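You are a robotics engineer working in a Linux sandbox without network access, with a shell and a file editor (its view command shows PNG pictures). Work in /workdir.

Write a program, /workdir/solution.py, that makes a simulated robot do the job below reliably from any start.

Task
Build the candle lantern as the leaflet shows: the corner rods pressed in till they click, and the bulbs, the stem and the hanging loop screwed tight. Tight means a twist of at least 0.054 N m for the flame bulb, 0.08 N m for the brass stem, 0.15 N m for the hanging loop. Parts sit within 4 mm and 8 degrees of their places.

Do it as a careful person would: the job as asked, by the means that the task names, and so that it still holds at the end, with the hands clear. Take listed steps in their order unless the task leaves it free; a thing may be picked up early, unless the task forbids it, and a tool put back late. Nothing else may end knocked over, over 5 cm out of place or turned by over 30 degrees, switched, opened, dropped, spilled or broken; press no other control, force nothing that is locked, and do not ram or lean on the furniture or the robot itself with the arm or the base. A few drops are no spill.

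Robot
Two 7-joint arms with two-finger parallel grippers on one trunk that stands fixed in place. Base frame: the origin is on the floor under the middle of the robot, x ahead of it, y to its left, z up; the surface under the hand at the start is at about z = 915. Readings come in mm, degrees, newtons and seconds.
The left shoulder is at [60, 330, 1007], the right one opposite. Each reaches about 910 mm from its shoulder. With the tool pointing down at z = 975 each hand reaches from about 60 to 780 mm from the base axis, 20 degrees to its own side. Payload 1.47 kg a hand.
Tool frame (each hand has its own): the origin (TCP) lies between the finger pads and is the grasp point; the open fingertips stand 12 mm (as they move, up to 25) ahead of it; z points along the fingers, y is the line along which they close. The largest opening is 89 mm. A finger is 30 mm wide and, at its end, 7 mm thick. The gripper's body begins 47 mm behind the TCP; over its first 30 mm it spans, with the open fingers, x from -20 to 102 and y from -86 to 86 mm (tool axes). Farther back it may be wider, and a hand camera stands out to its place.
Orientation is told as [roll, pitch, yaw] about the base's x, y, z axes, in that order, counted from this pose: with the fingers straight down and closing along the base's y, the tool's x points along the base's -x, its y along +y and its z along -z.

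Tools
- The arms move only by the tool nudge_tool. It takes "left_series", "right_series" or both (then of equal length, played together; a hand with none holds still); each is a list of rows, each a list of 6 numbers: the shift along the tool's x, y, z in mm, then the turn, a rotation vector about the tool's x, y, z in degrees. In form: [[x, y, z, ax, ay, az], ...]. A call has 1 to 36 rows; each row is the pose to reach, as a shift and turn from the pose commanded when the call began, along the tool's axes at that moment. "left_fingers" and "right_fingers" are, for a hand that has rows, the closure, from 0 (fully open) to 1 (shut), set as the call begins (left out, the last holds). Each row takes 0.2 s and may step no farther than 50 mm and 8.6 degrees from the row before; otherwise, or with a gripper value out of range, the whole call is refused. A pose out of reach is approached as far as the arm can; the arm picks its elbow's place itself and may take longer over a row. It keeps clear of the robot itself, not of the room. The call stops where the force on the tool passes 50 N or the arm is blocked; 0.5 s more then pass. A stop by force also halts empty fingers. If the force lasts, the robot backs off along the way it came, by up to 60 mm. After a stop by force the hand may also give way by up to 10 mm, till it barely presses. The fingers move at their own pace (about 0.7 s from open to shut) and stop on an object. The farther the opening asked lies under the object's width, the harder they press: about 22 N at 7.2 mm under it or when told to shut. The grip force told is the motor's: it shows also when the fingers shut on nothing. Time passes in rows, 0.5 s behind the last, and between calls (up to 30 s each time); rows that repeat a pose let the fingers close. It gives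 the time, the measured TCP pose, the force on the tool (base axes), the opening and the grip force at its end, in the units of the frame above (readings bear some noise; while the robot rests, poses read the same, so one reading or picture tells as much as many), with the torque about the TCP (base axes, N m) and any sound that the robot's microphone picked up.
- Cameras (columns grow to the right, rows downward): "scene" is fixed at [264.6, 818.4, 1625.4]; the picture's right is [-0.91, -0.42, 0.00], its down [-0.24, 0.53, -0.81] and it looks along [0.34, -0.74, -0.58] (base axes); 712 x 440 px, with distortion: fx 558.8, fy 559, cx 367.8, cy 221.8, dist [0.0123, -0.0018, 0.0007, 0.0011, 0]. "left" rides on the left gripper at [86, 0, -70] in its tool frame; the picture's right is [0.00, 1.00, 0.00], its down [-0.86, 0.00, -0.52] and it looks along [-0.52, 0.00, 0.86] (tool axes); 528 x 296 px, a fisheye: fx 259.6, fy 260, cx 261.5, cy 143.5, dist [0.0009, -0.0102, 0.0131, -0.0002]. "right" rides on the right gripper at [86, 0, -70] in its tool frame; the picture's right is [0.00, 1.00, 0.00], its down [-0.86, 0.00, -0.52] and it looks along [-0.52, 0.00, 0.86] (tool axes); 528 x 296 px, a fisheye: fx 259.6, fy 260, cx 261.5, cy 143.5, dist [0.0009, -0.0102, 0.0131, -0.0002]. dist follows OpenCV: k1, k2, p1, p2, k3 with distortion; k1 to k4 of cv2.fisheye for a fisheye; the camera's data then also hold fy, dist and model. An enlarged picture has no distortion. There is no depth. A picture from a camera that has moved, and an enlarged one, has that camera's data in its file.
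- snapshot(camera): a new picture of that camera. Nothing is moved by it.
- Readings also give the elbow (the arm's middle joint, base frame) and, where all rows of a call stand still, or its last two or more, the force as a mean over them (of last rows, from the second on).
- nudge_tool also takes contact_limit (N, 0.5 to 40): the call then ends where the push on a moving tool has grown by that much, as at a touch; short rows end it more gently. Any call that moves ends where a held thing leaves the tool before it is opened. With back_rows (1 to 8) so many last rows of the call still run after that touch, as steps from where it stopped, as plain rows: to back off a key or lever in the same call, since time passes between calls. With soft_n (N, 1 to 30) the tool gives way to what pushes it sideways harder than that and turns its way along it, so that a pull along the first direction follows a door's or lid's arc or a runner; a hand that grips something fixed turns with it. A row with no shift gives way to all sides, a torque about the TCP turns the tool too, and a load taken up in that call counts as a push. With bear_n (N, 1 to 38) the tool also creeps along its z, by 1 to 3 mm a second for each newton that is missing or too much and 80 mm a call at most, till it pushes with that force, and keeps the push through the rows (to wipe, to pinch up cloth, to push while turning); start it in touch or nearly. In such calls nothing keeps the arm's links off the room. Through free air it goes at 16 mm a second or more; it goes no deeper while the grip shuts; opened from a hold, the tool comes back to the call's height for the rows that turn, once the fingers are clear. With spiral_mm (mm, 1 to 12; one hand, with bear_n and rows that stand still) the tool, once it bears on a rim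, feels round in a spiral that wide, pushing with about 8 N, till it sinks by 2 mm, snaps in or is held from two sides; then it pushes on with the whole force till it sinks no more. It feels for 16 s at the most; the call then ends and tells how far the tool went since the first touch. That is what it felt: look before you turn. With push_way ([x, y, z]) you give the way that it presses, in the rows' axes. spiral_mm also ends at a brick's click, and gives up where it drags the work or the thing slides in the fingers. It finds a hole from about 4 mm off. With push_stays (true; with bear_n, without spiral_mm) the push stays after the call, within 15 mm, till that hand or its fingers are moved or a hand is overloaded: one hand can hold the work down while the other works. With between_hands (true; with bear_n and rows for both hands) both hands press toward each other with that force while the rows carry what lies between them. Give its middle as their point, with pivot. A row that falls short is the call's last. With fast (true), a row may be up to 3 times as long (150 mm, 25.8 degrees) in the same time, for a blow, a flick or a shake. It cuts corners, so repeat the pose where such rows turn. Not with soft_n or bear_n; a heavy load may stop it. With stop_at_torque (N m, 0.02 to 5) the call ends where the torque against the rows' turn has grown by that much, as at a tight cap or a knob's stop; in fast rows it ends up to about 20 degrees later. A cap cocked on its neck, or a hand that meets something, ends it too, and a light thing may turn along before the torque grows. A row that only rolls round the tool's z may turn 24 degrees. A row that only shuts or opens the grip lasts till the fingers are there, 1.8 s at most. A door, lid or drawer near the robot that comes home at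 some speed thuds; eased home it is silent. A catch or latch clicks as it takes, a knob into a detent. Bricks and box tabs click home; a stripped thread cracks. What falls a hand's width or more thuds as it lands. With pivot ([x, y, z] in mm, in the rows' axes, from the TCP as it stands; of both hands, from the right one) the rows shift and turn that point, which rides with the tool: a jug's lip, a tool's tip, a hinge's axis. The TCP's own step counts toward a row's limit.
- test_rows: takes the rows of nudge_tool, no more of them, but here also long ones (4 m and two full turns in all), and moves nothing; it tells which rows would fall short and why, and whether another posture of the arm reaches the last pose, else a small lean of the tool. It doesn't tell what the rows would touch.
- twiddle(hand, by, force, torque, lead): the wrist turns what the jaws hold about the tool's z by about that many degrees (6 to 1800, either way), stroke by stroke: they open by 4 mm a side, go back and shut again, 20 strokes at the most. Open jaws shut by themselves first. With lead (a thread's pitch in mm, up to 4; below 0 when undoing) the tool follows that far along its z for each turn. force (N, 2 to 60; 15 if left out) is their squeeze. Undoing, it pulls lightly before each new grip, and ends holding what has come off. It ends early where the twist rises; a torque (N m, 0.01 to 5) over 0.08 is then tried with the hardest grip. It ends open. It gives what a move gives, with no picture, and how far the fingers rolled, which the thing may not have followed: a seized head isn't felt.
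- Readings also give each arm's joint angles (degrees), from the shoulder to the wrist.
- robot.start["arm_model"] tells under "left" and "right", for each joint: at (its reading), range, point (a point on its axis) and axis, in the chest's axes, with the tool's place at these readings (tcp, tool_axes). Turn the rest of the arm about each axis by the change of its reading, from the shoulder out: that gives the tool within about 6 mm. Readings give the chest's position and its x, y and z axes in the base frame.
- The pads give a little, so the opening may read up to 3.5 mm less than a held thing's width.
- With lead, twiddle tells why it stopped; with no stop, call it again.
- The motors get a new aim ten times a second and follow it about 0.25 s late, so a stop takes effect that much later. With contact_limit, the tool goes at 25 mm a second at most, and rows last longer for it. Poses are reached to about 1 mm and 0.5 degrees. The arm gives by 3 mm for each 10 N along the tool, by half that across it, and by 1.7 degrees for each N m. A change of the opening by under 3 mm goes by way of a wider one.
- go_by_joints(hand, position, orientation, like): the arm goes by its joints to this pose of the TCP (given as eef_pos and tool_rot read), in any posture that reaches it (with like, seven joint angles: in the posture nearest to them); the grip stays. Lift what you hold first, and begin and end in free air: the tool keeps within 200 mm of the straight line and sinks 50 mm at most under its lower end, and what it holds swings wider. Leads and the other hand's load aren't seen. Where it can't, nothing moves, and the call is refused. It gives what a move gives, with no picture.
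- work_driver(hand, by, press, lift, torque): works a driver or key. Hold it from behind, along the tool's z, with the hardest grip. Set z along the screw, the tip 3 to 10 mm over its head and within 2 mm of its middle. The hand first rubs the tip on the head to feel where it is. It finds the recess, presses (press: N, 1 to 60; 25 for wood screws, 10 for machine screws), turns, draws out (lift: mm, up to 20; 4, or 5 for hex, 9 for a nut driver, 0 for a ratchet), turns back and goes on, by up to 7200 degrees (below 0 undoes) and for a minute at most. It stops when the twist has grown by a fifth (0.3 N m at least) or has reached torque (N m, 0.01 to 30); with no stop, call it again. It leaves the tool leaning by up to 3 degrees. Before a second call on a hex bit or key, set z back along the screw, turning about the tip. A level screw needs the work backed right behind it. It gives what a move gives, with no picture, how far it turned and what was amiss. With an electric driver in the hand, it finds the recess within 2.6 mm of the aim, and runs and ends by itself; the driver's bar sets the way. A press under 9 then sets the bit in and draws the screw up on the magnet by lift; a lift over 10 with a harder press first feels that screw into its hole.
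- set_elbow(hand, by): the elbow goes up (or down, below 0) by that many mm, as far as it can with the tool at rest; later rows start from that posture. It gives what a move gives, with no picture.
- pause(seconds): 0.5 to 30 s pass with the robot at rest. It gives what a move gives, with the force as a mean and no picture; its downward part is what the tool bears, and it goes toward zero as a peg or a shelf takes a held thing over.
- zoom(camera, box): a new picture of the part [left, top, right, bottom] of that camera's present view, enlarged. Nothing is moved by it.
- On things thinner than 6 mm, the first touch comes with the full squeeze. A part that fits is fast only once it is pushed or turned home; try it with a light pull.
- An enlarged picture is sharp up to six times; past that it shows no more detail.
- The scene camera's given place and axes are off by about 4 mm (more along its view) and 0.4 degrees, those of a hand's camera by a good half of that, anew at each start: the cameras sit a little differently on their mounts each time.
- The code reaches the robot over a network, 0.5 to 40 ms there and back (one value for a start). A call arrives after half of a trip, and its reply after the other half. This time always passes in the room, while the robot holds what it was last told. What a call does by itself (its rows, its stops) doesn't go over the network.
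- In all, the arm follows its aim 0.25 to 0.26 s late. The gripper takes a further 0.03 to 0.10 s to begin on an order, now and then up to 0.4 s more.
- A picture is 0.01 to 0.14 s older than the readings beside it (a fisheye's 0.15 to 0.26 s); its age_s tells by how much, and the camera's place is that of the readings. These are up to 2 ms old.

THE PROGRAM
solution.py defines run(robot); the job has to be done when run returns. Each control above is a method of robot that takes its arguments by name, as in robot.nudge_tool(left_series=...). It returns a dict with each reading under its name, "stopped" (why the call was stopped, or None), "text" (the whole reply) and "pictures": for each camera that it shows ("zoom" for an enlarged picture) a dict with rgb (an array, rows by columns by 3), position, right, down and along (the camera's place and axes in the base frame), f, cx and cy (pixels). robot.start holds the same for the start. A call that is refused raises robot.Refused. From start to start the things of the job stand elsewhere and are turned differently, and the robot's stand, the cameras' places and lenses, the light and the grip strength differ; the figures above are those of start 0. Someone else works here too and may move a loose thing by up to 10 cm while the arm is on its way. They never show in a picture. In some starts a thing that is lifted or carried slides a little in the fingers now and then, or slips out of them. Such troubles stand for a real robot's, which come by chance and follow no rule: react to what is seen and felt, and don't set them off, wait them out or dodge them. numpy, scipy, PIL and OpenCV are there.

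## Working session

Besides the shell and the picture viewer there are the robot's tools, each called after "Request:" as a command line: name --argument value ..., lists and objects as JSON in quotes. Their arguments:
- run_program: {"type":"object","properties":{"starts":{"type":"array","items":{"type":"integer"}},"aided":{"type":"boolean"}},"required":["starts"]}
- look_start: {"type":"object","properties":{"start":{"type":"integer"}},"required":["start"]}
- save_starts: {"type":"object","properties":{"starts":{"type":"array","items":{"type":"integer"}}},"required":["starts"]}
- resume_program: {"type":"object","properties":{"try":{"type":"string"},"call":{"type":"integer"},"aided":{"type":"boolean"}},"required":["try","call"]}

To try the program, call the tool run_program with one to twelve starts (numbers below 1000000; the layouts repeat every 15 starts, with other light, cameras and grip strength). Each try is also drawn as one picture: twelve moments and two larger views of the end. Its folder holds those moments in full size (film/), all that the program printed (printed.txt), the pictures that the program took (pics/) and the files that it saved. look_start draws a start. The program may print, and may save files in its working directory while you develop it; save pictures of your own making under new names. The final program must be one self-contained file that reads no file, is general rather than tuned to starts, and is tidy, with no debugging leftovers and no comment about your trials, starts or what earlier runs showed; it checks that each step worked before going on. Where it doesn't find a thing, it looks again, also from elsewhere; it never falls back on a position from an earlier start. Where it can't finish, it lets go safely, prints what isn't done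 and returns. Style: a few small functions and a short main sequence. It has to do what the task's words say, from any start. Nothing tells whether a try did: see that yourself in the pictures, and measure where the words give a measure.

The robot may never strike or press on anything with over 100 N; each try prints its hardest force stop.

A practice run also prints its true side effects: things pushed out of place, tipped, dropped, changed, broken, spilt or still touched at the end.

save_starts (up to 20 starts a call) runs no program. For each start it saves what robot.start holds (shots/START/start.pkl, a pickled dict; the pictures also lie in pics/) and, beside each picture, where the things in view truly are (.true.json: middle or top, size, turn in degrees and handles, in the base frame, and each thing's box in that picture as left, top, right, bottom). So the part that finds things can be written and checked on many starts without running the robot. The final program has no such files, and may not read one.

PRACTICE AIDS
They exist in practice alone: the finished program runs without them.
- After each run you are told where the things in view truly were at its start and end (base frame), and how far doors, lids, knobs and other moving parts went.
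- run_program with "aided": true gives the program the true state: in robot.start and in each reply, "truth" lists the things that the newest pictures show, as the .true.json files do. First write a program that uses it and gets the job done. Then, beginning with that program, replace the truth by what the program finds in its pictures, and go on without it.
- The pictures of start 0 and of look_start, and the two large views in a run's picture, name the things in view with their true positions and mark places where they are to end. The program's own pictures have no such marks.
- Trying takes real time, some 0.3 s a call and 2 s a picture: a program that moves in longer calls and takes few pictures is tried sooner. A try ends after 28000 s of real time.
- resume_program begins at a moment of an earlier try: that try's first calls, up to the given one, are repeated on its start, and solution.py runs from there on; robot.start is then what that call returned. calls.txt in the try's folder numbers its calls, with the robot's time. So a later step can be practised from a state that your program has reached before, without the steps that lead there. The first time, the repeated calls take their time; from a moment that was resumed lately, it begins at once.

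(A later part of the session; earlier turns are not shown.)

```bash
cd /workdir; cat src/h_pick.py
```

```text
# ---------------------------------------------------------------- taking and placing

@dataclass
class Grasp:
    """How a part is held: its width, the height on it where the pads close, how far the fingertips reach past that,
    the lowest height that they may reach, and the room to each side of the open fingers."""
    width: float
    waist: float
    depth: float
    floor: float = 2.0
    room: float = 6.0


GRASPS = {BASE: Grasp(12, 40, 14), SPACER: Grasp(29, 15, 10), CROSS: Grasp(26, 24, 8, 16, 4.5), SLEEVE: Grasp(22, 32, 12),
          BULB: Grasp(23.5, 26, 9), ROD: Grasp(12, 116, 16, room=8), STEM: Grasp(14, 132, 10, room=8), TOP: Grasp(28, 57, 4, 53),
          ROSETTE: Grasp(35, 5, 4, 1.0), LOOP: Grasp(6, 33, 11, room=10)}
SHALLOW = 10.0
PECKS = [[(0, 0), *[(radius * np.cos(angle), radius * np.sin(angle)) for angle in np.radians(angles)], (0, 0)]
         for radius, angles in ((1.7, (0, 180, 60, 240, 120, 300)), (1.7, (90, 270, 30, 210, 150, 330)), (3.1, range(0, 360, 30)))]


def grasp_pose(thing, heading, tilt):
    """The tool pose that holds a thing; heading and tilt are counted in the thing's own frame."""
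    def kept_above(floor, pose):
        return shift(z=max(floor - carry(pose, [(-15.5, 0, tip), (15.5, 0, tip)])[:, 2].min(), 0)) @ pose

    grasp, tip = GRASPS[thing.shape], fingertip(GRASPS[thing.shape].width)
    pose = aimed((0, 0, grasp.waist), heading, tilt)
    pose = kept_above(grasp.floor, pose @ shift(np.clip(24 * (thing.pose @ pose)[2, 0], -8, 8), 0, grasp.depth - tip))
    return kept_above(max(thing.bottom, TABLE) + min(grasp.floor, 2), thing.pose @ pose)


def ways_to_hold(thing):
    """The headings and tilts in which the fingers may close on a thing."""
    if not thing.lying:
        return itertools.product(range(0, 360, thing.shape.period or 15), (0, 6, -6, 12, -12, 20, -20, 28, -28, 36, -36, 45))
    upward = bearing(thing.pose[2, :2])
    return [(upward + turn, sign * tilt) for turn, sign in ((0, -1), (180, 1)) for tilt in (40, 50, 60, 75, 90)]


def ease(hand, pose, opening, lift, relief, own=None):
    """How comfortably a hand works at a pose: mostly the gap that it keeps. Below zero it is at its limit, and at -1 it cannot.
    The fingertips may come close to what the `own` relief shows."""
    slack = min(hand.slack(shift(z=lift) @ pose), hand.slack(pose), norm(hand.wrist(pose) - hand.shoulder) - hand.FOLDED)
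    winding = hand.bearings(pose)[2]
    if slack < 0 or abs(winding) > 155 or pose[2, 2] > 0.1:
        return -1.0
    points = hand.bulk(pose, opening)
    ahead = carry(inv(pose), points)[:, 2] > fingertip(opening) - 30
    gap = min(relief.gap(points), 16) if own is None else min(relief.gap(points), own.gap(points[~ahead]) + 4, 16)
    return min(gap, slack / 7 - 1) if gap < 0 or slack < 7 else 2 + gap + min(slack, 40) / 20 - abs(winding) / 100


def best_seating(hand, shape, grip, seats, lift, reliefs):
    """The handiest tool pose that puts a held shape on one of the seats, in any turn that fits: (ease, pose, seat's number)."""
    goals = [(seat @ spin(z=turn) @ inv(grip), number) for number, seat in enumerate(seats) for turn in range(0, 360, shape.period or 15)]
    return max(((ease(hand, goal, GRASPS[shape].width + 10, lift, *reliefs), goal, number) for goal, number in goals), key=lambda item: item[0])


def plan(bench, things, seats, lift, host=None, obstacles=None):
    """The best way to take one of the things to one of the seats: (merit, hand, thing, heading, tilt). Lying things go first."""
    options, placing = [(-1.0, None, None, 0, 0)], {}
    for thing in things:
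        grasp, others = GRASPS[thing.shape], obstacles or bench.besides(thing)
        at_pick = Relief(others), Relief([thing])
        at_seat = Relief([other for other in others if other is not host]), Relief([host] if host else [])
        for hand, (heading, tilt) in itertools.product(bench.hands, ways_to_hold(thing)):
            pose, way = grasp_pose(thing, heading, tilt), (hand, tilt, thing.lying)
            taking = ease(hand, pose, grasp.width + 2 * grasp.room, 45, *at_pick)
            if taking > 0 and way not in placing:
                placing[way] = best_seating(hand, thing.shape, inv(pose) @ thing.pose, seats, lift, at_seat)[0]
            if taking > 0 and placing[way] > 0:
                merit = 40 - 100 / (2 + taking) - 60 / (2 + placing[way]) - abs(tilt) / 6 - 2 * bool(tilt)
                failures = sum(norm(twist(inv(pose) @ failed)[3:]) < 40 for failed in thing.failed_grasps)
                options.append((max(merit, 0.1) * 0.7 ** failures, hand, thing, heading, tilt))
    return max(options, key=lambda option: option[0] + 25 * bool(option[2] and option[2].lying))


def locate(hand, thing, reach=12.0):
    """Measures a loose thing's pose anew from where the hand is."""
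    others = [other for other in hand.bench.besides(thing) if norm(other.middle - thing.middle) < 250]
    picture = hand.look(thing.middle, thing.shape.radius + reach + 5)
    tipping = 1.5 if thing.shape in (ROD, STEM) else 0
    pose, _ = pin_down(thing.shape, thing.pose, picture, reach, others)
    pose, share = fit(thing.shape, pose, [picture], (3, 3, 0.7 * thing.lying, tipping, tipping, 3), others=others)
    log("locate", thing.shape.name, pose, round(share, 2), pose[:2, 3] - thing.pose[:2, 3], show=(picture, [(thing.shape, pose)]))  #DBG
    if share < 0.45:
        raise Trouble(f"the {thing.shape.name} is not where it was", thing)
    thing.pose = pose


def close_on(hand, thing, goal):
    """Lowers the open fingers to the goal and shuts them; tells whether they hold the thing. For a flat one they feel for the table."""
    grasp = GRASPS[thing.shape]
    past, gentleness = (6, 3) if grasp.floor < 2 else (0, 5)
    above = hand.descend(shift(z=-past) @ goal, force=gentleness, stride=gentleness) - past
    log(" at grasp", round(above, 1), hand.read("ft_force"))  #DBG
    if above > 4.5:
        return False
    hand.settle(shift(z=above + 2.5 if past else max(above - 0.5, 0)) @ goal, 2)
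    hand.grip(max(grasp.width - 10, 0))
    return abs(hand.opening - grasp.width) < 4 and hand.read("grip_force") > 10


def take(bench, things, seats, lift, host=None):
    """Looks at one of the loose things from close by, grips it so that it can go to one of the seats, and lifts it. Gives the hand."""
    merit, hand, thing, heading, tilt = plan(bench, things, seats, lift, host)
    log("plan", things[0].shape.name, round(merit, 1), hand and hand.side, heading, tilt, thing and thing.pose)  #DBG
    if not hand:
        raise Trouble(f"no hand can take the {things[0].shape.name} to its place", things[0])
    grasp = GRASPS[thing.shape]
    opening, planned = grasp.width + 2 * grasp.room, grasp_pose(thing, heading, tilt)
    above = carry(thing.pose, thing.shape.cloud)[:, 2].max() - carry(planned, (0, 0, fingertip(opening)))[2] + 15.5 * abs(planned[2, 0]) + 6
    thing.failed_grasps.append(planned)
    hand.travel(hand.leaned(shift(z=above + 25) @ planned), max(opening, 60))
    locate(hand, thing)
    if not thing.shape.period:
        heading = bearing(thing.pose[:3, :3].T @ planned[:3, :3] @ spin(y=-tilt)[:3, 0])
    goal, way = grasp_pose(thing, heading, tilt), UP if thing.lying else thing.pose[:3, 2]
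    hand.slide(hand.leaned(shift(*above * way / way[2]) @ goal, 4), opening=opening)
    hand.settle(shift(*min(above, 45) * way / way[2]) @ goal)
    if not close_on(hand, thing, goal):
        log("no grip", hand.opening, hand.read("grip_force"), hand.pose[:3, 3] - goal[:3, 3])  #DBG
        hand.grip(opening)
        raise Trouble(f"the fingers did not close on the {thing.shape.name}")
    grip = inv(hand.pose) @ thing.pose
    log("took", thing.shape.name, hand.side, round(tilt), "o", hand.opening, "g", hand.read("grip_force"), grip[:3, 3])  #DBG
    grip[1, 3] -= carry(grip, (0, 0, grasp.waist))[1]
    hand.load, hand.origin, hand.seats = Thing(thing.shape, grip), thing, seats
    bench.loose.remove(thing)
    thing.failed_grasps.pop()
    hand.lift(45, 12)
    return hand


def measure_load(hand, pictures):
    """Finds how the held thing sits in the fingers now: it may have slid or swung between the pads, and a bulb may have rolled.
    The camera sees the loop edge-on and cannot tell a slide from a shift across, so the loop is taken to slide only;
    its sides, which look like the pads beside them, are left out."""
    def attempt(slide, turns, leeway):
        poses = [moved(shift(*slide * axis) @ held, np.r_[0, 0, 0, axes[:, :2] @ turn], waist) for turn in turns]
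        pose = snap(shape, poses, pictures[:1], [axis, across][:1 + shifts], 4 + leeway / 3, 1, pads)
        return fit(shape, pose, pictures, ((1 + leeway) * shifts, 0.3, 1 + leeway, 2.5 if shape is BULB else 0.7, leeway, 0.5), axes, waist, pads)

    shape, held = hand.load.shape, hand.pose @ hand.load.pose
    axis, waist = held[:3, 2], carry(held, (0, 0, GRASPS[shape].waist))
    shifts, pads = (False, [(gripper(4), hand.pose)]) if shape is LOOP else (True, [])
    across = unit(np.cross(hand.pose[:3, 1], axis))
    axes = np.c_[across, np.cross(axis, across), axis]
    turns = list(itertools.product(range(-15, 16, 3), range(-12, 13, 3))) if shape is BULB else [(0, swing) for swing in np.arange(-12, 12.1, 1.5)]
    pose, share = attempt(0, [(0, 0)], 1)
    slid = max((attempt(slide, turns, 3) for slide in range(7, -30, -7)), key=lambda item: item[1])
    if slid[1] > max(share + 0.04, 0.55):
        log(" slid?", round(share, 2), round(slid[1], 2), np.r_[axes.T @ (carry(pose, (0, 0, GRASPS[shape].waist)) - waist), axes.T @ twist(pose @ inv(held))[3:]])  #DBG
        pose, share = slid
    log("load", shape.name, np.r_[axes.T @ (carry(pose, (0, 0, GRASPS[shape].waist)) - waist), axes.T @ twist(pose @ inv(held))[3:]], round(share, 2), pose, show=(pictures[0], [(shape, pose)]))  #DBG
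    if share > 0.4:
        hand.load.pose = inv(hand.pose) @ pose


def ensemble(host, things):
    """One shape for a host with the parts that sit on it."""
    parts = [solid.at(thing.seat) for thing in things if thing.host is host for solid in thing.shape.solids]
    return Shape(host.shape.name, host.shape.solids + parts, host.shape.period)


def locate_host(hand, host, point, pictures):
    """Measures the pose of the lantern's base or cross anew, so that it is most exact at a point of that host.
    The cross can only turn on the base."""
    lantern, load = hand.bench.lantern, [(hand.load.shape, hand.pose @ hand.load.pose)] if hand.load else []
    sight, others = ensemble(host, lantern), [thing for thing in lantern if host not in (thing, thing.host)] + load
    pose, _ = pin_down(sight, host.pose, pictures[0], 7, others)
    pose, share = fit(sight, pose, pictures, (3, 3, 0, 0, 0, 2), others=others)
    if share < 0.35:
        log("no host", sight.name, pose, round(share, 2), show=(pictures[0], [(sight, pose)], others))  #DBG
        raise Trouble(f"the {host.shape.name} is not where it was", host.root)
    gaps = [norm(solid.edges[:, 0] - point, axis=1).min() for solid in sight.solids]
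    near, others = Shape("seat", [solid for solid, gap in zip(sight.solids, gaps) if gap < min(gaps) + 22]), [(sight, pose), *others]
    exact = snap(near, [pose], pictures[:1], np.eye(3)[:2], 3, 0.5, others)
    exact, local = fit(near, exact, pictures[:1], (2, 2, 0, 0, 0, 0), others=others, spans=(1.6, 1.0, 0.7, 0.5))
    log("host", sight.name, pose, round(share, 2), twist(inv(host.pose) @ pose)[[0, 1, 5]], "local", (exact - pose)[:2, 3], round(local, 2), show=(pictures[0], [(near, exact)], others))  #DBG
    pose = exact if local > 0.55 else pose
    host.root.pose = shift(*(pose - host.pose)[:3, 3]) @ host.root.pose
    host.pose = pose


def line_up(hand, host, seats, entry, hover):
    """Carries the held thing over one of the seats on the host and looks at both. Gives the tool pose that seats it, and the seat."""
    bench, shape = hand.bench, hand.load.shape
    reliefs = Relief(bench.besides(host)), Relief([host])
    comfort, goal, number = best_seating(hand, shape, hand.load.pose, [host.pose @ seat for seat in seats], entry + 8, reliefs)
    if comfort <= -1:
        raise Trouble(f"the {shape.name} cannot be brought to its place as it is held")
    turned_seat = inv(host.pose) @ goal @ hand.load.pose
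    hand.travel(hand.leaned(shift(z=entry + hover) @ goal, 4))
    held, mouth = hand.pose @ hand.load.pose, carry(turned_seat, (0, 0, entry))
    pictures = [hand.look(carry(held, shape.middle), shape.radius + 12), hand.look(carry(host.pose, mouth), host.shape.radius * 0.85)]
    if shape in (ROD, STEM):
        pictures.append(hand.look(held[:3, 3], 40))
    measure_load(hand, pictures if shape in (ROD, STEM) else pictures[:1])
    locate_host(hand, host, mouth, pictures[1:] + pictures[:1])
    target = host.pose @ turned_seat
    if not shape.period:
        target = target @ spin(z=bearing((inv(target) @ hand.pose @ hand.load.pose)[:3, 0]))
    return target @ inv(hand.load.pose), seats[number]


def gauge(hand, goal, entry, aside):
    """Rests the held thing on the rim beside its seat, to feel the height from which it has to sink in. Gives the corrected goal.
    What the camera has got wrong lies mostly along its line of sight."""
    rim = shift(*(aside * goal[:3, 1] + entry * UP)) @ goal
    hand.settle(shift(z=8) @ rim)
    hand.descend(shift(z=-9) @ rim, 3, 3)
    above, sight = ((hand.pose - rim) @ hand.load.pose)[2, 3], unit((goal @ (hand.load.pose - hand.camera))[:3, 3])
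    log(" gauge", above, hand.read("ft_force"))  #DBG
    hand.lift(6, 6)
    way = sight[2] * sight + 0.2 * UP
    return shift(*above * way / way[2]) @ goal


def lower(hand, goal, entry, feel):
    """Lowers the held thing toward its seat and presses it home; gives how far short of the seat it stays.
    With `feel` it feels round for the way in where it lands on a rim."""
    def short():
        return ((hand.pose - goal) @ hand.load.pose)[2, 3]

    def press_on():
        while (before := short()) > 1.5:
            hand.press(12 if entry > SHALLOW else 7, min(int(before / 3) + 5, 36), soft_n=2)
            log(" bear", ((hand.pose - goal) @ hand.load.pose)[:3, 3], hand.read("ft_force"))  #DBG
            if short() > before - 1.5:
                break

    hand.settle(shift(z=entry + 3) @ goal, 5)
    hand.descend(shift(z=-4) @ goal)
    log(" down", ((hand.pose - goal) @ hand.load.pose)[:3, 3], hand.read("ft_force"))  #DBG
    press_on()
    if feel and short() > entry - 5:
        hand.press(12, 3, spiral_mm=4)
        log(" spiral", ((hand.pose - goal) @ hand.load.pose)[:3, 3], hand.read("ft_force"))  #DBG
        press_on()
    return short()


def insert(hand, goal, entry, pecks):
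    """Puts the held thing on its seat, trying a little to each side where it does not go in; tells whether it did."""
    highest, clicks = 0.0, hand.bench.clicks
    for x, y in pecks:
        log(" peck", x, y) if x or y else None  #DBG
        short = lower(hand, shift(x, y) @ goal, entry, feel=entry > SHALLOW and not (x or y))
        if abs(short) < 2.3 or entry > SHALLOW and (short < np.clip(highest - 3, 3, 5) or hand.bench.clicks > clicks):
            return True
        highest = max(highest, short)
        hand.lift(max(entry - short, 0) + 11, 12)
    return False


def let_go(hand):
    """Opens the fingers and draws the hand back."""
    width, hand.load = GRASPS[hand.load.shape].width, None
    hand.grip(width + 10)
    hand.lift(50)


def set_down(hand, pose):
    """Puts the held thing at a pose on the table, or back into its rack."""
    bench, thing = hand.bench, hand.origin
    comfort, goal, _ = best_seating(hand, thing.shape, hand.load.pose, [pose], 45, [Relief(bench.things)])
    goal = goal if comfort > -1 else pose @ inv(hand.load.pose)
    hand.travel(hand.leaned(shift(z=45) @ goal, 4))
    if thing.shape in (ROD, STEM) and lean(pose) < 8:
        landed = any(insert(hand, goal, 31, pecks) for pecks in PECKS)
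    else:
        hand.settle(shift(z=15) @ goal)
        landed = hand.descend(shift(z=-6) @ goal, np.clip(4 - hand.read("ft_force")[2], 4, 20), 4) < 13
    if not landed:
        raise Trouble(f"the {thing.shape.name} met something where it was to be put down")
    log("set down", thing.shape.name, hand.pose @ hand.load.pose, hand.read("ft_force"))  #DBG
    thing.pose = goal @ hand.load.pose
    bench.loose.append(thing)
    let_go(hand)


def move(bench, thing, site):
    """Moves a loose thing to another place on the table."""
    hand = take(bench, [thing], [site], 45)
    set_down(hand, site)
    locate(hand, thing)
```

```bash
cd /workdir; cat src/i_steps.py
```

```text
# ---------------------------------------------------------------- screwing

@dataclass
class Thread:
    """How far a part sinks and turns till it is tight, the twist that it needs and gets (N m), the height of the TCP on it,
    and how far beside the thread it rests on a rim."""
    sink: float
    angle: float
    needs: float
    gets: float
    height: float
    rim: float


def come_over(bench, thing, height, opening):
    """Brings an upright hand round a part of the lantern, its TCP at a height on the part's axis. Gives the hand."""
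    def goal():
        point = carry(thing.pose, (0, 0, height))
        azimuth = bearing(point - hand.shoulder)
        return aimed(point, azimuth + (wrap(bearing(thing.pose[:3, 0]) - azimuth - 10, 180) + 10 if thing.shape is LOOP else 0))

    point = carry(thing.pose, (0, 0, height + 25))
    hand = max(bench.hands, key=lambda hand: min(hand.slack(aimed(point, 0)), 30) + 5 * (hand is bench.at_work))
    clear = thing.shape.high[2] - height + fingertip(opening) + 5
    hand.travel(hand.leaned(shift(z=clear + 10) @ goal(), 4), opening)
    locate_host(hand, thing.host, thing.seat[:3, 3], [hand.look(thing.middle, 0.85 * thing.host.shape.radius)])
    hand.settle(hand.leaned(shift(z=clear) @ goal(), 4))
    if hand.descend(goal()) > 4:
        raise Trouble(f"the fingers met something beside the {thing.shape.name}")
    hand.settle(goal())
    return hand


def twiddle(hand, thread):
    """Screws a round part in; gives the angle turned, and whether it ended tight."""
    turned = 0.0
    for _ in range(4):
        text = hand.act("twiddle", by=thread.angle + 200, force=15, torque=thread.gets, lead=min(360 * thread.sink / thread.angle, 4))["text"]
        turned += sum(abs(float(angle)) for angle in re.findall(r"fingers rolled: (-?[\d.]+)", text))
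        slipped = re.search(r"slip, at about ([\d.]+)", text)
        if "stopped:" in text:
            return turned, "rose to the torque" in text or bool(slipped and float(slipped[1]) > 1.2 * thread.needs)
    return turned, False


def cinch(hand, torque):
    """Turns on in steps, as far as the wrist can, till the twist is reached as the mean of some readings; tells whether it was."""
    for _ in range(30):
        held = np.mean([hand.bench.call("pause", seconds=0.5)[f"{hand.side}_moment"][2] for _ in range(8)])
        log("  twist", round(held, 3), hand.pose, hand.opening, hand.read("ft_force"))  #DBG
        if held > torque or hand.bearings(hand.pose)[2] < -120:
            break
        hand.slide(hand.aim @ spin(z=np.clip((torque - held) / 0.005, 4, 20)))
    return held > torque


def wind(hand, thread):
    """Screws a flat part in by half turns, the fingers opening wide between them; gives the angle turned, and whether it ended tight."""
    def roll(angle, step, **options):
        return hand.follow([hand.aim @ spin(z=part) for part in np.linspace(0, angle, int(abs(angle) / step) + 2)[1:]], **options)

    start, turned, tight = hand.aim[:3, 3], 0.0, False
    for _ in range(18):
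        hand.grip(0)
        if hand.opening < 3:
            break
        winding = hand.bearings(hand.pose)[2]
        stop = roll(winding + 80, 5.5, stop_at_torque=0.1)
        log("stroke", stop and stop[:60], round(turned), hand.pose, hand.read("ft_force"), hand.read("moment"))  #DBG
        tight = bool(stop) and cinch(hand, thread.gets)
        turned += winding - hand.bearings(hand.pose)[2]
        if tight:
            break
        hand.grip(50)
        roll(-180, 20)
        hand.settle(aimed(start - UP * thread.sink * turned / thread.angle, bearing(hand.pose[:3, 0])))
    hand.grip(50)
    return turned, tight


def fallen(bench, thing):
    """Counts a part of the lantern as loose again, and gives the trouble to raise."""
    bench.lantern.remove(thing)
    bench.loose.append(Thing(thing.shape, thing.pose))
    return Trouble(f"the {thing.shape.name} fell off the lantern", bench.loose[-1])


def tighten(bench, thing, thread):
    """Screws a part that stands in its thread tight. One that jams early is screwed out again."""
    hand = come_over(bench, thing, thread.height, 50 if thing.shape is LOOP else GRASPS[thing.shape].width + 16)
    turned, tight = (wind if thing.shape is LOOP else twiddle)(hand, thread)
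    thing.screwed += turned
    thing.seat = thing.seat @ spin(z=-turned)
    log("tight", thing.shape.name, tight, thing.screwed)  #DBG
    if not tight:
        raise Trouble(f"the {thing.shape.name} did not come tight") if thing.screwed else fallen(bench, thing)
    if thing.screwed < 0.5 * thread.angle:
        if thing.shape is not LOOP:
            hand.act("twiddle", by=-thing.screwed - 30, force=15, torque=2 * thread.gets, lead=-360 * thread.sink / thread.angle)
            thing.screwed = 0.0
        raise Trouble(f"the {thing.shape.name} jammed in its thread")
    thing.seat, thing.tight = thing.seat @ shift(z=-thread.sink), True
    hand.lift(55)


# ---------------------------------------------------------------- the steps

@dataclass
class Step:
    """A step of the leaflet: the part, what it goes on, its seats there, how deep it goes in, and its thread if it has one."""
    shape: Shape
    host: Shape
    seats: list
    entry: float
    thread: Thread = None


def raised(places, height):
    return [place @ shift(z=height) for place in places]


CANDLE_STEPS = [Step(SPACER, BASE, [shift(z=9)], 62), Step(CROSS, BASE, [shift(z=31)], 40), Step(SLEEVE, CROSS, raised(SOCKETS, 15), 45),
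                Step(BULB, CROSS, raised(SOCKETS, 55.2), 5, Thread(6, 880, 0.054, 0.1, 40, 6.7))]
CAGE_STEPS = [Step(ROD, BASE, raised(CORNERS, 14.7), 16), Step(STEM, BASE, [shift(z=63.8)], 7, Thread(3.8, 1450, 0.08, 0.12, 147, 5.3)),
              Step(TOP, BASE, [shift(z=165.8)], 38)]
CROWN_STEPS = [Step(ROSETTE, BASE, [shift(z=226)], 18), Step(LOOP, BASE, [shift(z=237.6)], 5.1, Thread(4, 1550, 0.15, 0.21, 46, 7))]


def free_sites(bench, thing, cost, gap, step):
    """The thing's pose, as it stands or lies, at the places where it keeps a gap from all others: cheapest first, turned in steps."""
    relief, cloud = Relief(bench.besides(thing)), carry(thing.pose, thing.shape.cloud)
    layer = relief.layers[Relief.GAPS.index(gap)]
    here = np.r_[thing.middle[:2], thing.bottom]
    within = 180 if thing.lying else thing.shape.period / 2
    turns = [spin(z=angle) @ shift(*-here) for angle in sorted(np.arange(-within, within, step), key=abs) or [0]]
    places = [np.array([x, y, TABLE]) for x, y in itertools.product(range(350, 640, 5), range(-250, 400, 5))]
    for place in sorted(places, key=lambda place: cost(place) + 0.1 * norm(place - here)):
        for turn in turns:
            points = carry(shift(*place) @ turn, cloud[::3])
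            if points[:, 0].min() > 310 and layer[relief.cells(points)].max() < TABLE:
                yield shift(*place) @ turn @ thing.pose
    raise Trouble(f"there is no free place for the {thing.shape.name}")


def spans(bench, place):
    """How far a place is from the left and from the right shoulder."""
    return [norm((place - hand.shoulder)[:2]) for hand in bench.hands]


def place_base(bench):
    """Sets the base where an upright hand can reach the top of the finished lantern."""
    def cost(place):
        left, right = spans(bench, place)
        return 3 * max(min(left, right) - 520, 0) + max(right - 560, 0) + 0.5 * max(left - 560, 0)

    base = bench.stock(BASE)[0]
    if min(spans(bench, base.pose[:3, 3])) > 530:
        move(bench, base, next(free_sites(bench, base, cost, 12, 9)))
    base.pose = frame((*base.pose[:2, 3], TABLE), bearing(base.pose[:3, 0]) * UP)
    bench.loose.remove(base)
    bench.lantern.append(base)


def relocate(bench, thing, merit, least, enough):
    """Moves a part to a place near the shoulders and away from the lantern, if one has more than the least merit."""
    def cost(place):
        return 3 * max(240 - norm(place - bench.lantern[0].middle), 0) + max(min(spans(bench, place)) - 480, 0)

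    best, sites = None, []
    for site in free_sites(bench, thing, cost, 30, 45):
        if all(norm(twist(inv(site) @ other)) > 40 for other in sites):
            sites.append(site)
            if (gain := min(merit(site), plan(bench, [thing], [site], 45)[0])) > least + 2:
                least, best = gain, site
            if least > max(enough, 20) or len(sites) == 16:
                break
    if best is not None:
        move(bench, thing, best)


def make_way(bench, thing):
    """Moves the loose neighbours away that keep the fingers from a part."""
    def merit(*ignored):
        return plan(bench, [thing], [thing.pose], 45, obstacles=bench.besides(thing, *ignored))[0]

    cloud = carry(shift(z=3) @ thing.pose, thing.shape.cloud)
    gaps = {other: Relief([other]).gap(cloud) for other in bench.loose if other is not thing and other.shape not in (ROD, STEM)}
    neighbours = sorted((other for other in gaps if gaps[other] < 30), key=gaps.get)
    for other in neighbours:
        if merit() < 12 < merit(*neighbours):
            relocate(bench, other, lambda site: 30, 0, 20)


def make_handy(bench, thing, step, obstacles, enough):
    """Moves a part to a better place where the way from its place to its seat has not enough merit among the obstacles."""
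    def merit(pose):
        return plan(bench, [Thing(thing.shape, pose)], seats, step.entry + 8, host, obstacles)[0]

    host = bench.built(step.host)[0]
    seats = [host.pose @ seat for seat in free_seats(bench, step)]
    log("room", thing.shape.name, round(merit(thing.pose), 1), norm(thing.middle - host.middle))  #DBG
    if (now := merit(thing.pose)) < enough:
        relocate(bench, thing, merit, now, enough)


def make_room(bench):
    """Moves the parts that go on last, if the cage would keep the hands from them."""
    cage = [Thing(step.shape, bench.lantern[0].pose @ seat) for step in CAGE_STEPS for seat in step.seats]
    for step in CROWN_STEPS:
        for thing in bench.stock(step.shape):
            make_handy(bench, thing, step, bench.fixtures + bench.lantern + cage, 26.5)


def click_home(hand, clicks):
    """Presses a rod till it has been heard to click; tells whether it has."""
    for force in (12, 15, 18):
        if hand.bench.clicks == clicks:
            hand.press(force, 6, soft_n=2)
    return hand.bench.clicks > clicks


def seat_load(hand, step, host, seats):
    """Puts the held part on one of the seats, looking anew and from another height where it does not go in; gives that seat."""
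    clicks = hand.bench.clicks
    for pecks, hover in zip(PECKS, (55, 35, 75) if step.shape is STEM else (22, 40, 30)):
        goal, seat = line_up(hand, host, seats, step.entry, hover)
        if step.thread:
            goal = gauge(hand, goal, step.entry, step.thread.rim)
        if insert(hand, goal, step.entry, pecks) and (step.shape is not ROD or click_home(hand, clicks)):
            return seat
        hand.lift(step.entry + 8)
    raise Trouble(f"the {step.shape.name} did not go into its place")


def seen_in_place(bench, thing):
    """Whether a part is seen on its seat, from where the hand is or else from two other sides."""
    hand, others, radius = bench.at_work, bench.besides(thing), thing.shape.radius + 30
    for winding in (None, 70, -70):
        picture = hand.look(thing.middle, radius) if winding is None else hand.view(thing.middle, radius, winding, 0, 200)
        pose = snap(thing.shape, [thing.pose], [picture], np.eye(3)[:2], 3, 1, others)
        pose, share = fit(thing.shape, pose, [picture], (2, 2, 2, 2, 2, 3), others=others)
        log("check", thing.shape.name, twist(inv(thing.pose) @ pose), round(share, 2), show=(picture, [(thing.shape, pose)], others))  #DBG
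        if share > 0.6:
            return True
    return False


def free_seats(bench, step):
    return [seat for seat in step.seats if all(norm((seat - thing.seat)[:2, 3]) > 10 for thing in bench.built(step.shape))]


def add_part(bench, step):
    """Puts one part of a step on a free seat; gives it as built in."""
    host, seats, parts = bench.built(step.host)[0], free_seats(bench, step), supply(bench, step.shape)
    for thing in [thing for thing in parts if thing.lying or len(parts) == 1]:
        make_way(bench, thing)
        make_handy(bench, thing, step, bench.besides(thing), 19 if thing.lying else 0)
    parts, places = supply(bench, step.shape), [host.pose @ seat for seat in seats]
    hand = take(bench, [thing for thing in parts if thing.in_the_way] or parts, places, step.entry + 8, host)
    seat = seat_load(hand, step, host, seats)
    turn = bearing((inv(host.pose @ seat) @ hand.pose @ hand.load.pose)[:3, 0]) if step.shape is LOOP else 0
    thing = Thing(step.shape, host.pose @ seat @ spin(z=turn), host)
    bench.lantern.append(thing)
    let_go(hand)
    if not seen_in_place(bench, thing):
        if search(bench, Thing(thing.shape, thing.pose)):
            raise fallen(bench, thing)
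        print(f"The {thing.shape.name} was felt to go into its place, but could not be seen there.")
    return thing


def advance(bench, step):
    """Adds one part of a step and screws it tight if it has a thread. After a trouble it goes on with the part that is not tight."""
    unscrewed = [thing for thing in bench.built(step.shape) if step.thread and not thing.tight]
    thing = unscrewed[0] if unscrewed else add_part(bench, step)
    if step.thread:
        tighten(bench, thing, step.thread)


def to_do(bench, steps):
    """The steps that are not done, each as often as it has parts left."""
    done = [thing.shape for step in steps for thing in bench.built(step.shape) if thing.tight or not step.thread]
    return [step for step in steps for _ in step.seats[done.count(step.shape):]]


def square_cross(bench):
    """Turns the cross, which has some play on its post, back to the middle of that play."""
    base, cross = bench.lantern[0], bench.built(CROSS)[0]
    for _ in range(3):
        hand = bench.at_work
        picture = hand.view(cross.middle, 100, 0, 0, 260)
        for host in (base, cross):
            locate_host(hand, host, host.shape.high * UP, [picture])
        skew = bearing(cross.seat[:3, 0])
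        log("skew", round(skew, 1))  #DBG
        if abs(skew) < 2:
            return
        hand = come_over(bench, min(bench.built(BULB), key=lambda bulb: min(spans(bench, bulb.middle))), 40, 40)
        hand.grip(GRASPS[BULB].width - 4)
        hand.settle(moved(hand.pose, np.array([0, 0, 0, 0, 0, -skew]), cross.middle))
        hand.grip(40)
        hand.lift(55)


def find_dropped(hand):
    """Finds the thing that a hand has just lost: in its old place or on its seat, if it fell from over that, or else round about."""
    bench, thing, held = hand.bench, hand.origin, hand.pose @ hand.load.pose
    place = min([thing.pose, *hand.seats], key=lambda pose: norm((pose - held)[:2, 3]))
    thing.pose, thing.in_the_way = held, True
    bench.loose.append(thing)
    let_go(hand)
    if norm((place - held)[:2, 3]) < 25:
        guess = Thing(thing.shape, place @ spin(z=bearing((inv(place) @ held)[:3, 0])))
        if inspect(bench, guess, bench.besides(thing), np.clip((held - place)[2, 3], 20, 64)):
            thing.pose = guess.pose
            return
    recover(bench, thing)


def empty_hands(bench):
    """Puts back what a hand still holds, finds what it has lost, and draws the hand up."""
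    for hand in bench.hands:
        if hand.dropped:
            find_dropped(hand)
        elif hand.load:
            set_down(hand, hand.origin.pose)
        elif hand.read("grip_force") > 5:
            hand.grip(hand.opening + 16)
    if bench.at_work and bench.at_work.pose[2, 3] < TABLE + 320:
        bench.at_work.lift(50)


def persist(bench, action, *arguments):
    """Does something; after any trouble it frees the hands, looks for what is missing and tries again."""
    trouble = None
    for _ in range(8):
        try:
            if trouble:
                print(f"Trying again: {trouble}.")
                empty_hands(bench)
                if trouble.missing:
                    recover(bench, trouble.missing)
            return action(bench, *arguments)
        except Trouble as latest:
            log("TROUBLE", latest)  #DBG
            trouble = latest
    raise trouble


def carry_out(bench, steps):
    while left := to_do(bench, steps):
        persist(bench, advance, left[0])


def retire(bench):
    """Lets go safely and takes both hands away."""
    empty_hands(bench)
    for hand in sorted(bench.hands, key=lambda hand: hand is not bench.at_work):
        hand.park()


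def run(robot):
    bench = Bench(robot)
    try:
        persist(bench, take_stock)
        persist(bench, place_base)
        persist(bench, make_room)
        carry_out(bench, CANDLE_STEPS)
        persist(bench, square_cross)
        for step in CROWN_STEPS:
            persist(bench, supply, step.shape)
        persist(bench, make_room)
        carry_out(bench, CAGE_STEPS + CROWN_STEPS)
        print("The lantern is built.")
    except Trouble as trouble:
        left = [step.shape.name for step in to_do(bench, CANDLE_STEPS + CAGE_STEPS + CROWN_STEPS)]
        print(f"Gave up: {trouble}. Not done: {', '.join(left)}.")
    try:
        persist(bench, retire)
    except Trouble as trouble:
        print(f"The hands are not clear: {trouble}.")
```

```bash
cd /workdir; kill 4212; cat dev.py; cat dbg.py; ls runs/031_start132; grep -n -i "loop" runs/031_start132/log.txt | head -70
```

```text
import glob,json,time,pickle,sys,os
def log(*a,**k):
    import dbg;print(" ".join(dbg.fmt(x) for x in a))
for _f in sorted(glob.glob('/workdir/src/*.py')): exec(compile(open(_f).read(),_f,'exec'))
from PIL import Image
np.set_printoptions(precision=2,suppress=True,linewidth=170)
def load(f,corr=np.eye(4)):
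    d=json.load(open(f[:-4]+'.json'));d['rgb']=np.array(Image.open(f).convert('RGB'));G=np.eye(4);G[:3,:3]=np.array([d['right'],d['down'],d['along']]).T;G[:3,3]=d['position'];p=Picture(d,G@corr);p.given=G;p.rgb=d['rgb'];p.name=f;return p
def zooms(run): return [load(f) for f in sorted(glob.glob(f'/workdir/runs/{run}*/pics/*zoom.png'))]
def overlay(pic,items,s=1.0,n=500,others=()):
    im=cv2.resize(getattr(pic,'rgb',pic.image.astype(np.uint8)),None,fx=s,fy=s,interpolation=cv2.INTER_CUBIC)
    for sh,po in items:
        P,_=sh.outline(po,pic.eye,n);P=P[pic.shows(P,others)]
        for u in (pic.project(P)+.5)*s-.5: cv2.circle(im,tuple((u*16).astype(int)),8,(0,255,0),-1,cv2.LINE_AA,4)
    return im
def sheet(ims,out='/workdir/v/a.png',cols=3):
    h=max(i.shape[0] for i in ims);w=max(i.shape[1] for i in ims)
    ims=[np.pad(i,((0,h-i.shape[0]),(0,w-i.shape[1]),(0,0))) for i in ims]
    while len(ims)%cols:ims.append(ims[0]*0)
    Image.fromarray(np.vstack([np.hstack(ims[i:i+cols]) for i in range(0,len(ims),cols)])).save(out)
def side(pc,o,w,h,s):
    d=np.array(o[:2])-pc.eye[:2];d/=np.linalg.norm(d);e=np.array([d[1],-d[0],0])
    u,z=np.meshgrid(np.arange(-w*s,w*s)/s,np.arange(h[1]*s,h[0]*s,-1)/s)
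    P=np.array([o[0],o[1],915])+u[...,None]*e+z[...,None]*[0,0,1]
    g=pc.project(P).astype(np.float32);im=cv2.remap(pc.rgb,g[...,0],g[...,1],cv2.INTER_CUBIC)
    st=5 if s>4 else 20
    for k in range(h[0],h[1]):
        if k%st==0: cv2.line(im,(0,int((h[1]-k)*s)),(im.shape[1],int((h[1]-k)*s)),(0,160,255),1);cv2.putText(im,str(k),(2,int((h[1]-k)*s)-2),0,.4,(255,0,0))
    for k in range(-w,w):
        if k%st==0: cv2.line(im,(int((k+w)*s),0),(int((k+w)*s),im.shape[0]),(0,160,255),1)
    return im
def ray(pc,u): return pc.pose[:3,:3]@np.append((np.asarray(u,float)-pc.centre)/pc.focal,1)
def onz(pc,u,z):
    d=ray(pc,u);return pc.eye+d*(z-pc.eye[2])/d[2]
def tri(obs):
    M=np.zeros((3,3));b=np.zeros(3)
    for pc,u in obs:
        d=unit(ray(pc,u));m=np.eye(3)-np.outer(d,d);M+=m;b+=m@pc.eye
    return np.linalg.solve(M,b)
def Z(run):
    f=open(f'/workdir/runs/{run}/zooms.pkl','rb');o=[]
    while 1:
        try:o.append(pickle.load(f))
        except EOFError:return o
SHAPES={s.name:s for s in (BASE,SPACER,CROSS,SLEEVE,BULB,ROD,STEM,TOP,ROSETTE,LOOP,ROD_RACK,BULB_RACK,LEAFLET)}
def true_near(tr,name,p):
    c=[t for t in tr or [] if name.split()[-1] in t['name']]
    return min(c,key=lambda t:norm(np.array(t['centre'])-p)) if c else None
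def replay(run):
    zs=Z(run);fs=sorted(glob.glob(f'/workdir/runs/{run}/pics/*zoom.png'),key=lambda f:int(os.path.basename(f).split('_')[0]))
    return {z[0]:(z,f) for z,f in zip([z for z in zs],fs)} if len(zs)==len(fs) else print('count',len(zs),len(fs))
def pic_at(R,n):
    z,f=R[n];p=load(f);p.z=z
    if isinstance(z[4],tuple):
        p.tool=inv(z[4][0])@z[2];p.pose=p.tool@old_cam(R,z[1])
    else: p.tool=z[2];p.pose=z[2]@z[4]
    p.blockers=[(gripper(round(z[3])),p.tool)];return p
_C={}
def old_cam(R,side):
    z,f=next(R[k] for k in sorted(R) if R[k][0][1]==side)
    if f not in _C:
        p=load(f,);p.pose=CAMERA
        s=snap(Fingertips,[np.eye(4)],p,np.eye(3),7.7,.7);s,sh=fit(Fingertips,s,[p],(3,3,3,.1,.1,.1),spans=(1.6,1,.7,.5));assert sh>.85
        _C[f]=inv(s)@CAMERA
    return _C[f]
def calls(run):
    import ast;o={}
    for l in open(f'/workdir/runs/{run}/trace.txt'):
        n=int(l.split()[0]);g=lambda k:np.array(ast.literal_eval(re.search(' '+k+r'=(\[.*?\])',l)[1]))
        P=frame(g('p'));P[:3,:3]=Rotation.from_euler('xyz',g('r'),degrees=True).as_matrix()*(-1,1,-1)
        o[n]=dict(pose=P,F=g('F'),M=g('M'),line=l,name=l.split()[2],side=l.split()[3])
    return o
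import os,time,pickle
import numpy as np,cv2
STATE={'n':0,'t':0,'bench':None}
def fmt(v):
    if isinstance(v,np.ndarray) and v.ndim==0: v=float(v)
    if isinstance(v,np.ndarray) and v.shape==(4,4):
        return f"<{v[0,3]:.1f},{v[1,3]:.1f},{v[2,3]-915:.1f} y{np.degrees(np.arctan2(v[1,0],v[0,0])):.1f} l{np.degrees(np.arccos(np.clip(v[2,2],-1,1))):.1f}>"
    if isinstance(v,(np.ndarray,list,tuple)): return '['+' '.join(fmt(x) for x in v)+']'
    if isinstance(v,(float,np.floating)): return f'{v:.2f}'.rstrip('0').rstrip('.') if abs(v)<10 else f'{v:.1f}'.rstrip('0').rstrip('.')
    return str(v)
def log(*a,show=None):
    open('log.txt','a').write(f"{STATE['n']} {STATE['t']:.0f}s "+' '.join(fmt(x) for x in a)+'\n')
    if show:
        pic=show[0];im=pic.image.clip(0,255).astype(np.uint8)
        for (sh,po),col in zip(show[1],[(0,255,0),(255,0,255),(0,200,255)]*9):
            P,_=sh.outline(po,pic.eye,300+int(3*sh.radius));P=P[pic.shows(P,[o for o in (show[2] if len(show)>2 else []) if tuple(o)[0] is not sh])]
            for u in pic.project(P): cv2.circle(im,tuple((u*16).astype(int)),8,col,-1,cv2.LINE_AA,4)
        cv2.imwrite(f"o{STATE['n']:03d}_{a[0].strip()}.jpg",im[...,::-1])
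def trace(bench,name,args,r):
    STATE['n']+=1;STATE['t']=bench.reading['time'];STATE['bench']=bench
    x=' | '.join(l for l in r['text'].split('\n') if not l.startswith(('left_','right_','chest','time','left joints','right joints','stops so far')) and l.strip())
    x=x.replace("the force on the tool changed by as much as was asked; the commanded pose now lies on the row's line, as far along as the tool got",'touch')
    s=args.get('hand') or args.get('camera') or ('left' if 'left_series' in args else 'right' if 'right_series' in args else bench.at_work.side)
    R=bench.reading
    if s in('left','right'):
        open('trace.txt','a').write(f"{STATE['n']} {R['time']} {name} {s} rows={len(args.get(s+'_series',[]))} {({k:v for k,v in args.items() if 'series' not in k})} p={R[s+'_eef_pos']} r={R[s+'_tool_rot']} F={R[s+'_ft_force']} M={R[s+'_moment']} o={R[s+'_opening']} g={R[s+'_grip_force']} J={R[s+'_joint angles']} {x if name!='zoom' else ''}\n")
    if name not in('zoom','set_elbow') and x and not x.endswith('touch'): log('   !',name,x[:260])
    if name=='zoom':
        h=[h for h in bench.hands if h.side==s]
        if h: pickle.dump((STATE['n'],s,h[0].pose,h[0].opening,h[0].camera,r.get('truth'),h[0].load and (h[0].load.shape.name,h[0].load.pose),[(t.shape.name,t.pose) for t in bench.things]),open('zooms.pkl','ab'))
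calls.txt
film
film.png
log.txt
o061_locate.jpg
o072_inspect.jpg
o074_locate.jpg
o088_host.jpg
o088_load.jpg
o093_check.jpg
o095_locate.jpg
o1042_inspect.jpg
o1046_inspect.jpg
o1050_inspect.jpg
o105_host.jpg
o105_load.jpg
o1095_inspect.jpg
o113_check.jpg
o118_locate.jpg
o132_host.jpg
o132_load.jpg
o138_check.jpg
o140_locate.jpg
o151_host.jpg
o151_load.jpg
o159_check.jpg
o161_locate.jpg
o171_host.jpg
o171_load.jpg
o176_check.jpg
o179_locate.jpg
o187_host.jpg
o187_load.jpg
o195_check.jpg
o198_locate.jpg
o208_host.jpg
o208_load.jpg
o217_check.jpg
o219_host.jpg
o225_locate.jpg
o235_host.jpg
o235_load.jpg
o247_check.jpg
o249_host.jpg
o262_locate.jpg
o273_host.jpg
o273_load.jpg
o282_check.jpg
o284_host.jpg
o295_locate.jpg
o306_host.jpg
o306_load.jpg
o317_check.jpg
o320_host.jpg
o327_host.jpg
o329_host.jpg
o341_host.jpg
o344_locate.jpg
o355_host.jpg
o355_load.jpg
o360_check.jpg
o362_locate.jpg
o374_host.jpg
o374_load.jpg
o382_check.jpg
o384_locate.jpg
o396_host.jpg
o396_load.jpg
o402_check.jpg
o409_locate.jpg
o421_host.jpg
o421_load.jpg
o427_check.jpg
o430_locate.jpg
o442_host.jpg
o442_load.jpg
o453_check.jpg
o456_host.jpg
o465_locate.jpg
o474_host.jpg
o474_load.jpg
o483_check.jpg
o485_locate.jpg
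o497_host.jpg
o497_load.jpg
o503_check.jpg
o505_locate.jpg
o517_inspect.jpg
o527_inspect.jpg
o533_inspect.jpg
o579_inspect.jpg
o598_inspect.jpg
o604_inspect.jpg
o608_inspect.jpg
o612_inspect.jpg
o658_inspect.jpg
o675_inspect.jpg
o681_inspect.jpg
o687_inspect.jpg
o733_inspect.jpg
o739_inspect.jpg
o743_inspect.jpg
o797_inspect.jpg
o803_inspect.jpg
o809_inspect.jpg
o813_inspect.jpg
o868_inspect.jpg
o876_inspect.jpg
o884_inspect.jpg
o899_inspect.jpg
o905_inspect.jpg
o920_inspect.jpg
o926_inspect.jpg
o932_inspect.jpg
o980_inspect.jpg
o986_inspect.jpg
o992_inspect.jpg
o996_inspect.jpg
pics
printed.txt
solution.py
trace.txt
zooms.pkl
9:59 90s small [[spacer 1.72 603 231 0] [rosette 1.62 539 230 0] [sleeve 1.53 355 -264 0] [bulb 1.53 521 -180 0] [bulb 1.5 513 -323 0] [bulb 1.48 512 -127 0] [bulb 1.47 333 -35 0] [sleeve 1.43 344 143 0] [sleeve 1.42 518 -258 0] [loop 1.42 331 202 0] [sleeve 1.37 732 87 0] [rosette 1.09 604 230 0] [bulb 1.03 356 -264 0] [bulb 1.01 517 -258 0]]
17:72 147s room loop 29.2 212.4
129:341 761s room loop 29.2 212.3
196:503 1078s room loop 30 213.2
197:503 1078s plan loop 30 left 0 0 <331.4,202.1,0.0 y33.7 l0.0>
198:505 1081s locate loop <332.0,202.1,0.0 y32.3 l0.0> 0.92 [0.6 0.01]
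200:510 1087s took loop left 0 o 6.4 g 27.2 [-0.94 0.38 47]
201:511 1089s TROUBLE the loop slipped out of the fingers
202:517 1096s inspect loop <332.0,202.1,0.0 y32.3 l0.0> 45.9 <341.9,227.0,6.5 y24.1 l21.3> 0.29
204:527 1122s inspect loop <360.8,242.9,0.0 y35.2 l0.0> 20 <361.1,247.2,-2.1 y24.3 l30.3> 0.4
205:533 1133s inspect loop <340.7,232.1,0.0 y-41.4 l0.0> 20 <361.3,250.0,-10.3 y-23.0 l14.1> 0.38
207:579 1222s inspect loop <444.5,115.0,0.0 y77.4 l0.0> 31.4 <448.6,117.4,-5.0 y72.1 l34.9> 0.7
208:580 1225s room loop -1 67.2
209:580 1225s plan loop -1 None 0 0 None
210:580 1225s TROUBLE no hand can take the loop to its place
212:598 1264s inspect loop <506.8,18.7,0.0 y-8.2 l0.0> 31.4 <480.2,39.3,-12.1 y5.7 l44.8> 0.32
213:604 1276s inspect loop <524.3,15.1,0.0 y-19.5 l0.0> 31.4 <540.2,16.7,7.0 y-9.4 l29.0> 0.35
214:608 1287s inspect loop <338.8,231.0,0.0 y29.2 l0.0> 20 <361.5,247.3,-2.9 y23.4 l33.8> 0.38
215:612 1296s inspect loop <577.6,155.8,0.0 y76.2 l0.0> 31.4 <589.8,134.7,-17.2 y69.0 l17.9> 0.32
217:658 1388s inspect loop <505.9,175.4,0.0 y-13.4 l0.0> 31.4 <501.6,169.5,25.5 y-19.1 l28.5> 0.59
218:658 1388s room loop -1 84.2
219:658 1388s plan loop -1 None 0 0 None
220:658 1388s TROUBLE no hand can take the loop to its place
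222:675 1427s inspect loop <591.6,103.6,0.0 y76.5 l0.0> 31.4 <584.3,91.7,-3.5 y79.1 l6.7> 0.35
223:681 1438s inspect loop <478.6,160.7,0.0 y-9.5 l0.0> 31.4 <483.5,171.6,-5.5 y-9.1 l27.5> 0.43
224:687 1452s inspect loop <578.9,46.0,0.0 y81.4 l0.0> 31.4 <583.1,74.4,5.5 y75.6 l27.7> 0.47
226:733 1542s inspect loop <453.2,148.7,0.0 y79.1 l0.0> 31.4 <455.2,154.3,10.8 y77.9 l27.2> 0.37
227:739 1554s inspect loop <360.0,242.0,0.0 y-39.5 l0.0> 20 <354.5,250.2,-13.7 y-33.8 l17.2> 0.34
228:743 1563s inspect loop <340.4,230.0,0.0 y51.0 l0.0> 20 <360.4,252.1,-9.0 y43.9 l31.0> 0.35
229:788 1625s small [[loop 0.83 437 81 0] [loop 0.79 362 243 0] [loop 0.79 431 63 0] [loop 0.74 340 230 0]]
230:797 1660s inspect loop <437.2,80.9,0.0 y75.7 l0.0> 31.4 <443.1,97.7,-1.3 y69.8 l39.4> 0.53
231:803 1672s inspect loop <362.4,243.2,0.0 y-34.7 l0.0> 20 <356.2,248.5,-12.6 y-27.9 l20.3> 0.34
232:809 1683s inspect loop <431.4,63.1,0.0 y83.7 l0.0> 31.4 <437.2,52.6,-1.7 y86.1 l5.5> 0.54
233:813 1693s inspect loop <340.2,230.2,0.0 y44.2 l0.0> 20 <362.8,247.9,-0.3 y28.7 l43.7> 0.32
234:813 1693s TROUBLE no loop was found
235:859 1756s small [[loop 0.92 502 176 0] [loop 0.87 515 172 0] [loop 0.71 577 29 0]]
236:868 1791s inspect loop <502.3,176.0,0.0 y-13.3 l0.0> 31.4 <508.0,171.2,18.1 y-14.5 l24.4> 0.53
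237:876 1804s inspect loop <514.7,171.8,0.0 y-15.9 l0.0> 31.4 <491.1,175.7,20.2 y-17.3 l48.1> 0.37
238:884 1818s inspect loop <577.4,28.8,0.0 y-97.2 l0.0> 31.4 <567.4,55.0,-19.1 y-103.0 l19.8> 0.55
239:884 1818s room loop -1 73.7
240:884 1818s plan loop -1 None 0 0 None
241:884 1818s TROUBLE no hand can take the loop to its place
243:899 1854s inspect loop <586.2,43.9,0.0 y77.6 l0.0> 31.4 <577.5,72.9,-5.8 y73.4 l25.3> 0.37
244:905 1866s inspect loop <473.5,24.4,0.0 y-14.1 l0.0> 31.4 <481.5,41.2,1.6 y-22.9 l35.6> 0.56
245:905 1866s room loop -1 75.8
246:905 1866s plan loop -1 None 0 0 None
247:905 1866s TROUBLE no hand can take the loop to its place
249:920 1902s inspect loop <518.9,17.5,0.0 y-15.1 l0.0> 31.4 <537.8,24.1,-8.1 y-7.3 l34.2> 0.36
250:926 1914s inspect loop <495.4,12.5,0.0 y-8.6 l0.0> 31.4 <479.4,41.7,-9.1 y-2.3 l49.8> 0.3
251:932 1926s inspect loop <445.1,28.4,0.0 y-18.1 l0.0> 31.4 <451.9,43.0,-2.7 y-1.8 l35.5> 0.46
253:980 2019s inspect loop <454.1,149.5,0.0 y81.8 l0.0> 31.4 <458.1,152.6,20.9 y65.4 l35.9> 0.49
254:986 2031s inspect loop <527.8,167.8,0.0 y-12.2 l0.0> 31.4 <509.9,168.1,-7.6 y-7.4 l18.6> 0.4
255:992 2043s inspect loop <577.4,37.5,0.0 y68.9 l0.0> 31.4 <573.3,51.9,0.3 y82.3 l25.4> 0.42
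256:996 2053s inspect loop <362.9,239.9,0.0 y-15.6 l0.0> 20 <361.6,243.9,-13.6 y-8.0 l2.8> 0.32
257:1035 2110s small [[loop 0.96 445 115 0] [loop 0.78 362 243 0] [loop 0.73 340 230 0]]
258:1042 2139s inspect loop <445.3,115.3,0.0 y78.8 l0.0> 31.4 <451.2,121.4,7.4 y72.0 l35.9> 0.54
259:1046 2150s inspect loop <362.4,242.7,0.0 y-43.1 l0.0> 20 <359.9,242.1,-11.0 y-31.2 l0.7> 0.36
260:1050 2158s inspect loop <340.4,230.4,0.0 y43.3 l0.0> 20 <362.3,247.5,1.6 y34.0 l43.6> 0.37
261:1050 2158s TROUBLE no loop was found
262:1088 2214s small [[loop 0.85 513 173 0] [loop 0.76 578 26 0] [loop 0.75 583 53 0]]
263:1095 2246s inspect loop <513.0,173.4,0.0 y-13.9 l0.0> 31.4 <502.3,168.2,24.8 y-20.1 l29.9> 0.61
264:1095 2246s room loop -1 82.6
265:1095 2246s plan loop -1 None 0 0 None
266:1095 2246s TROUBLE no hand can take the loop to its place
```

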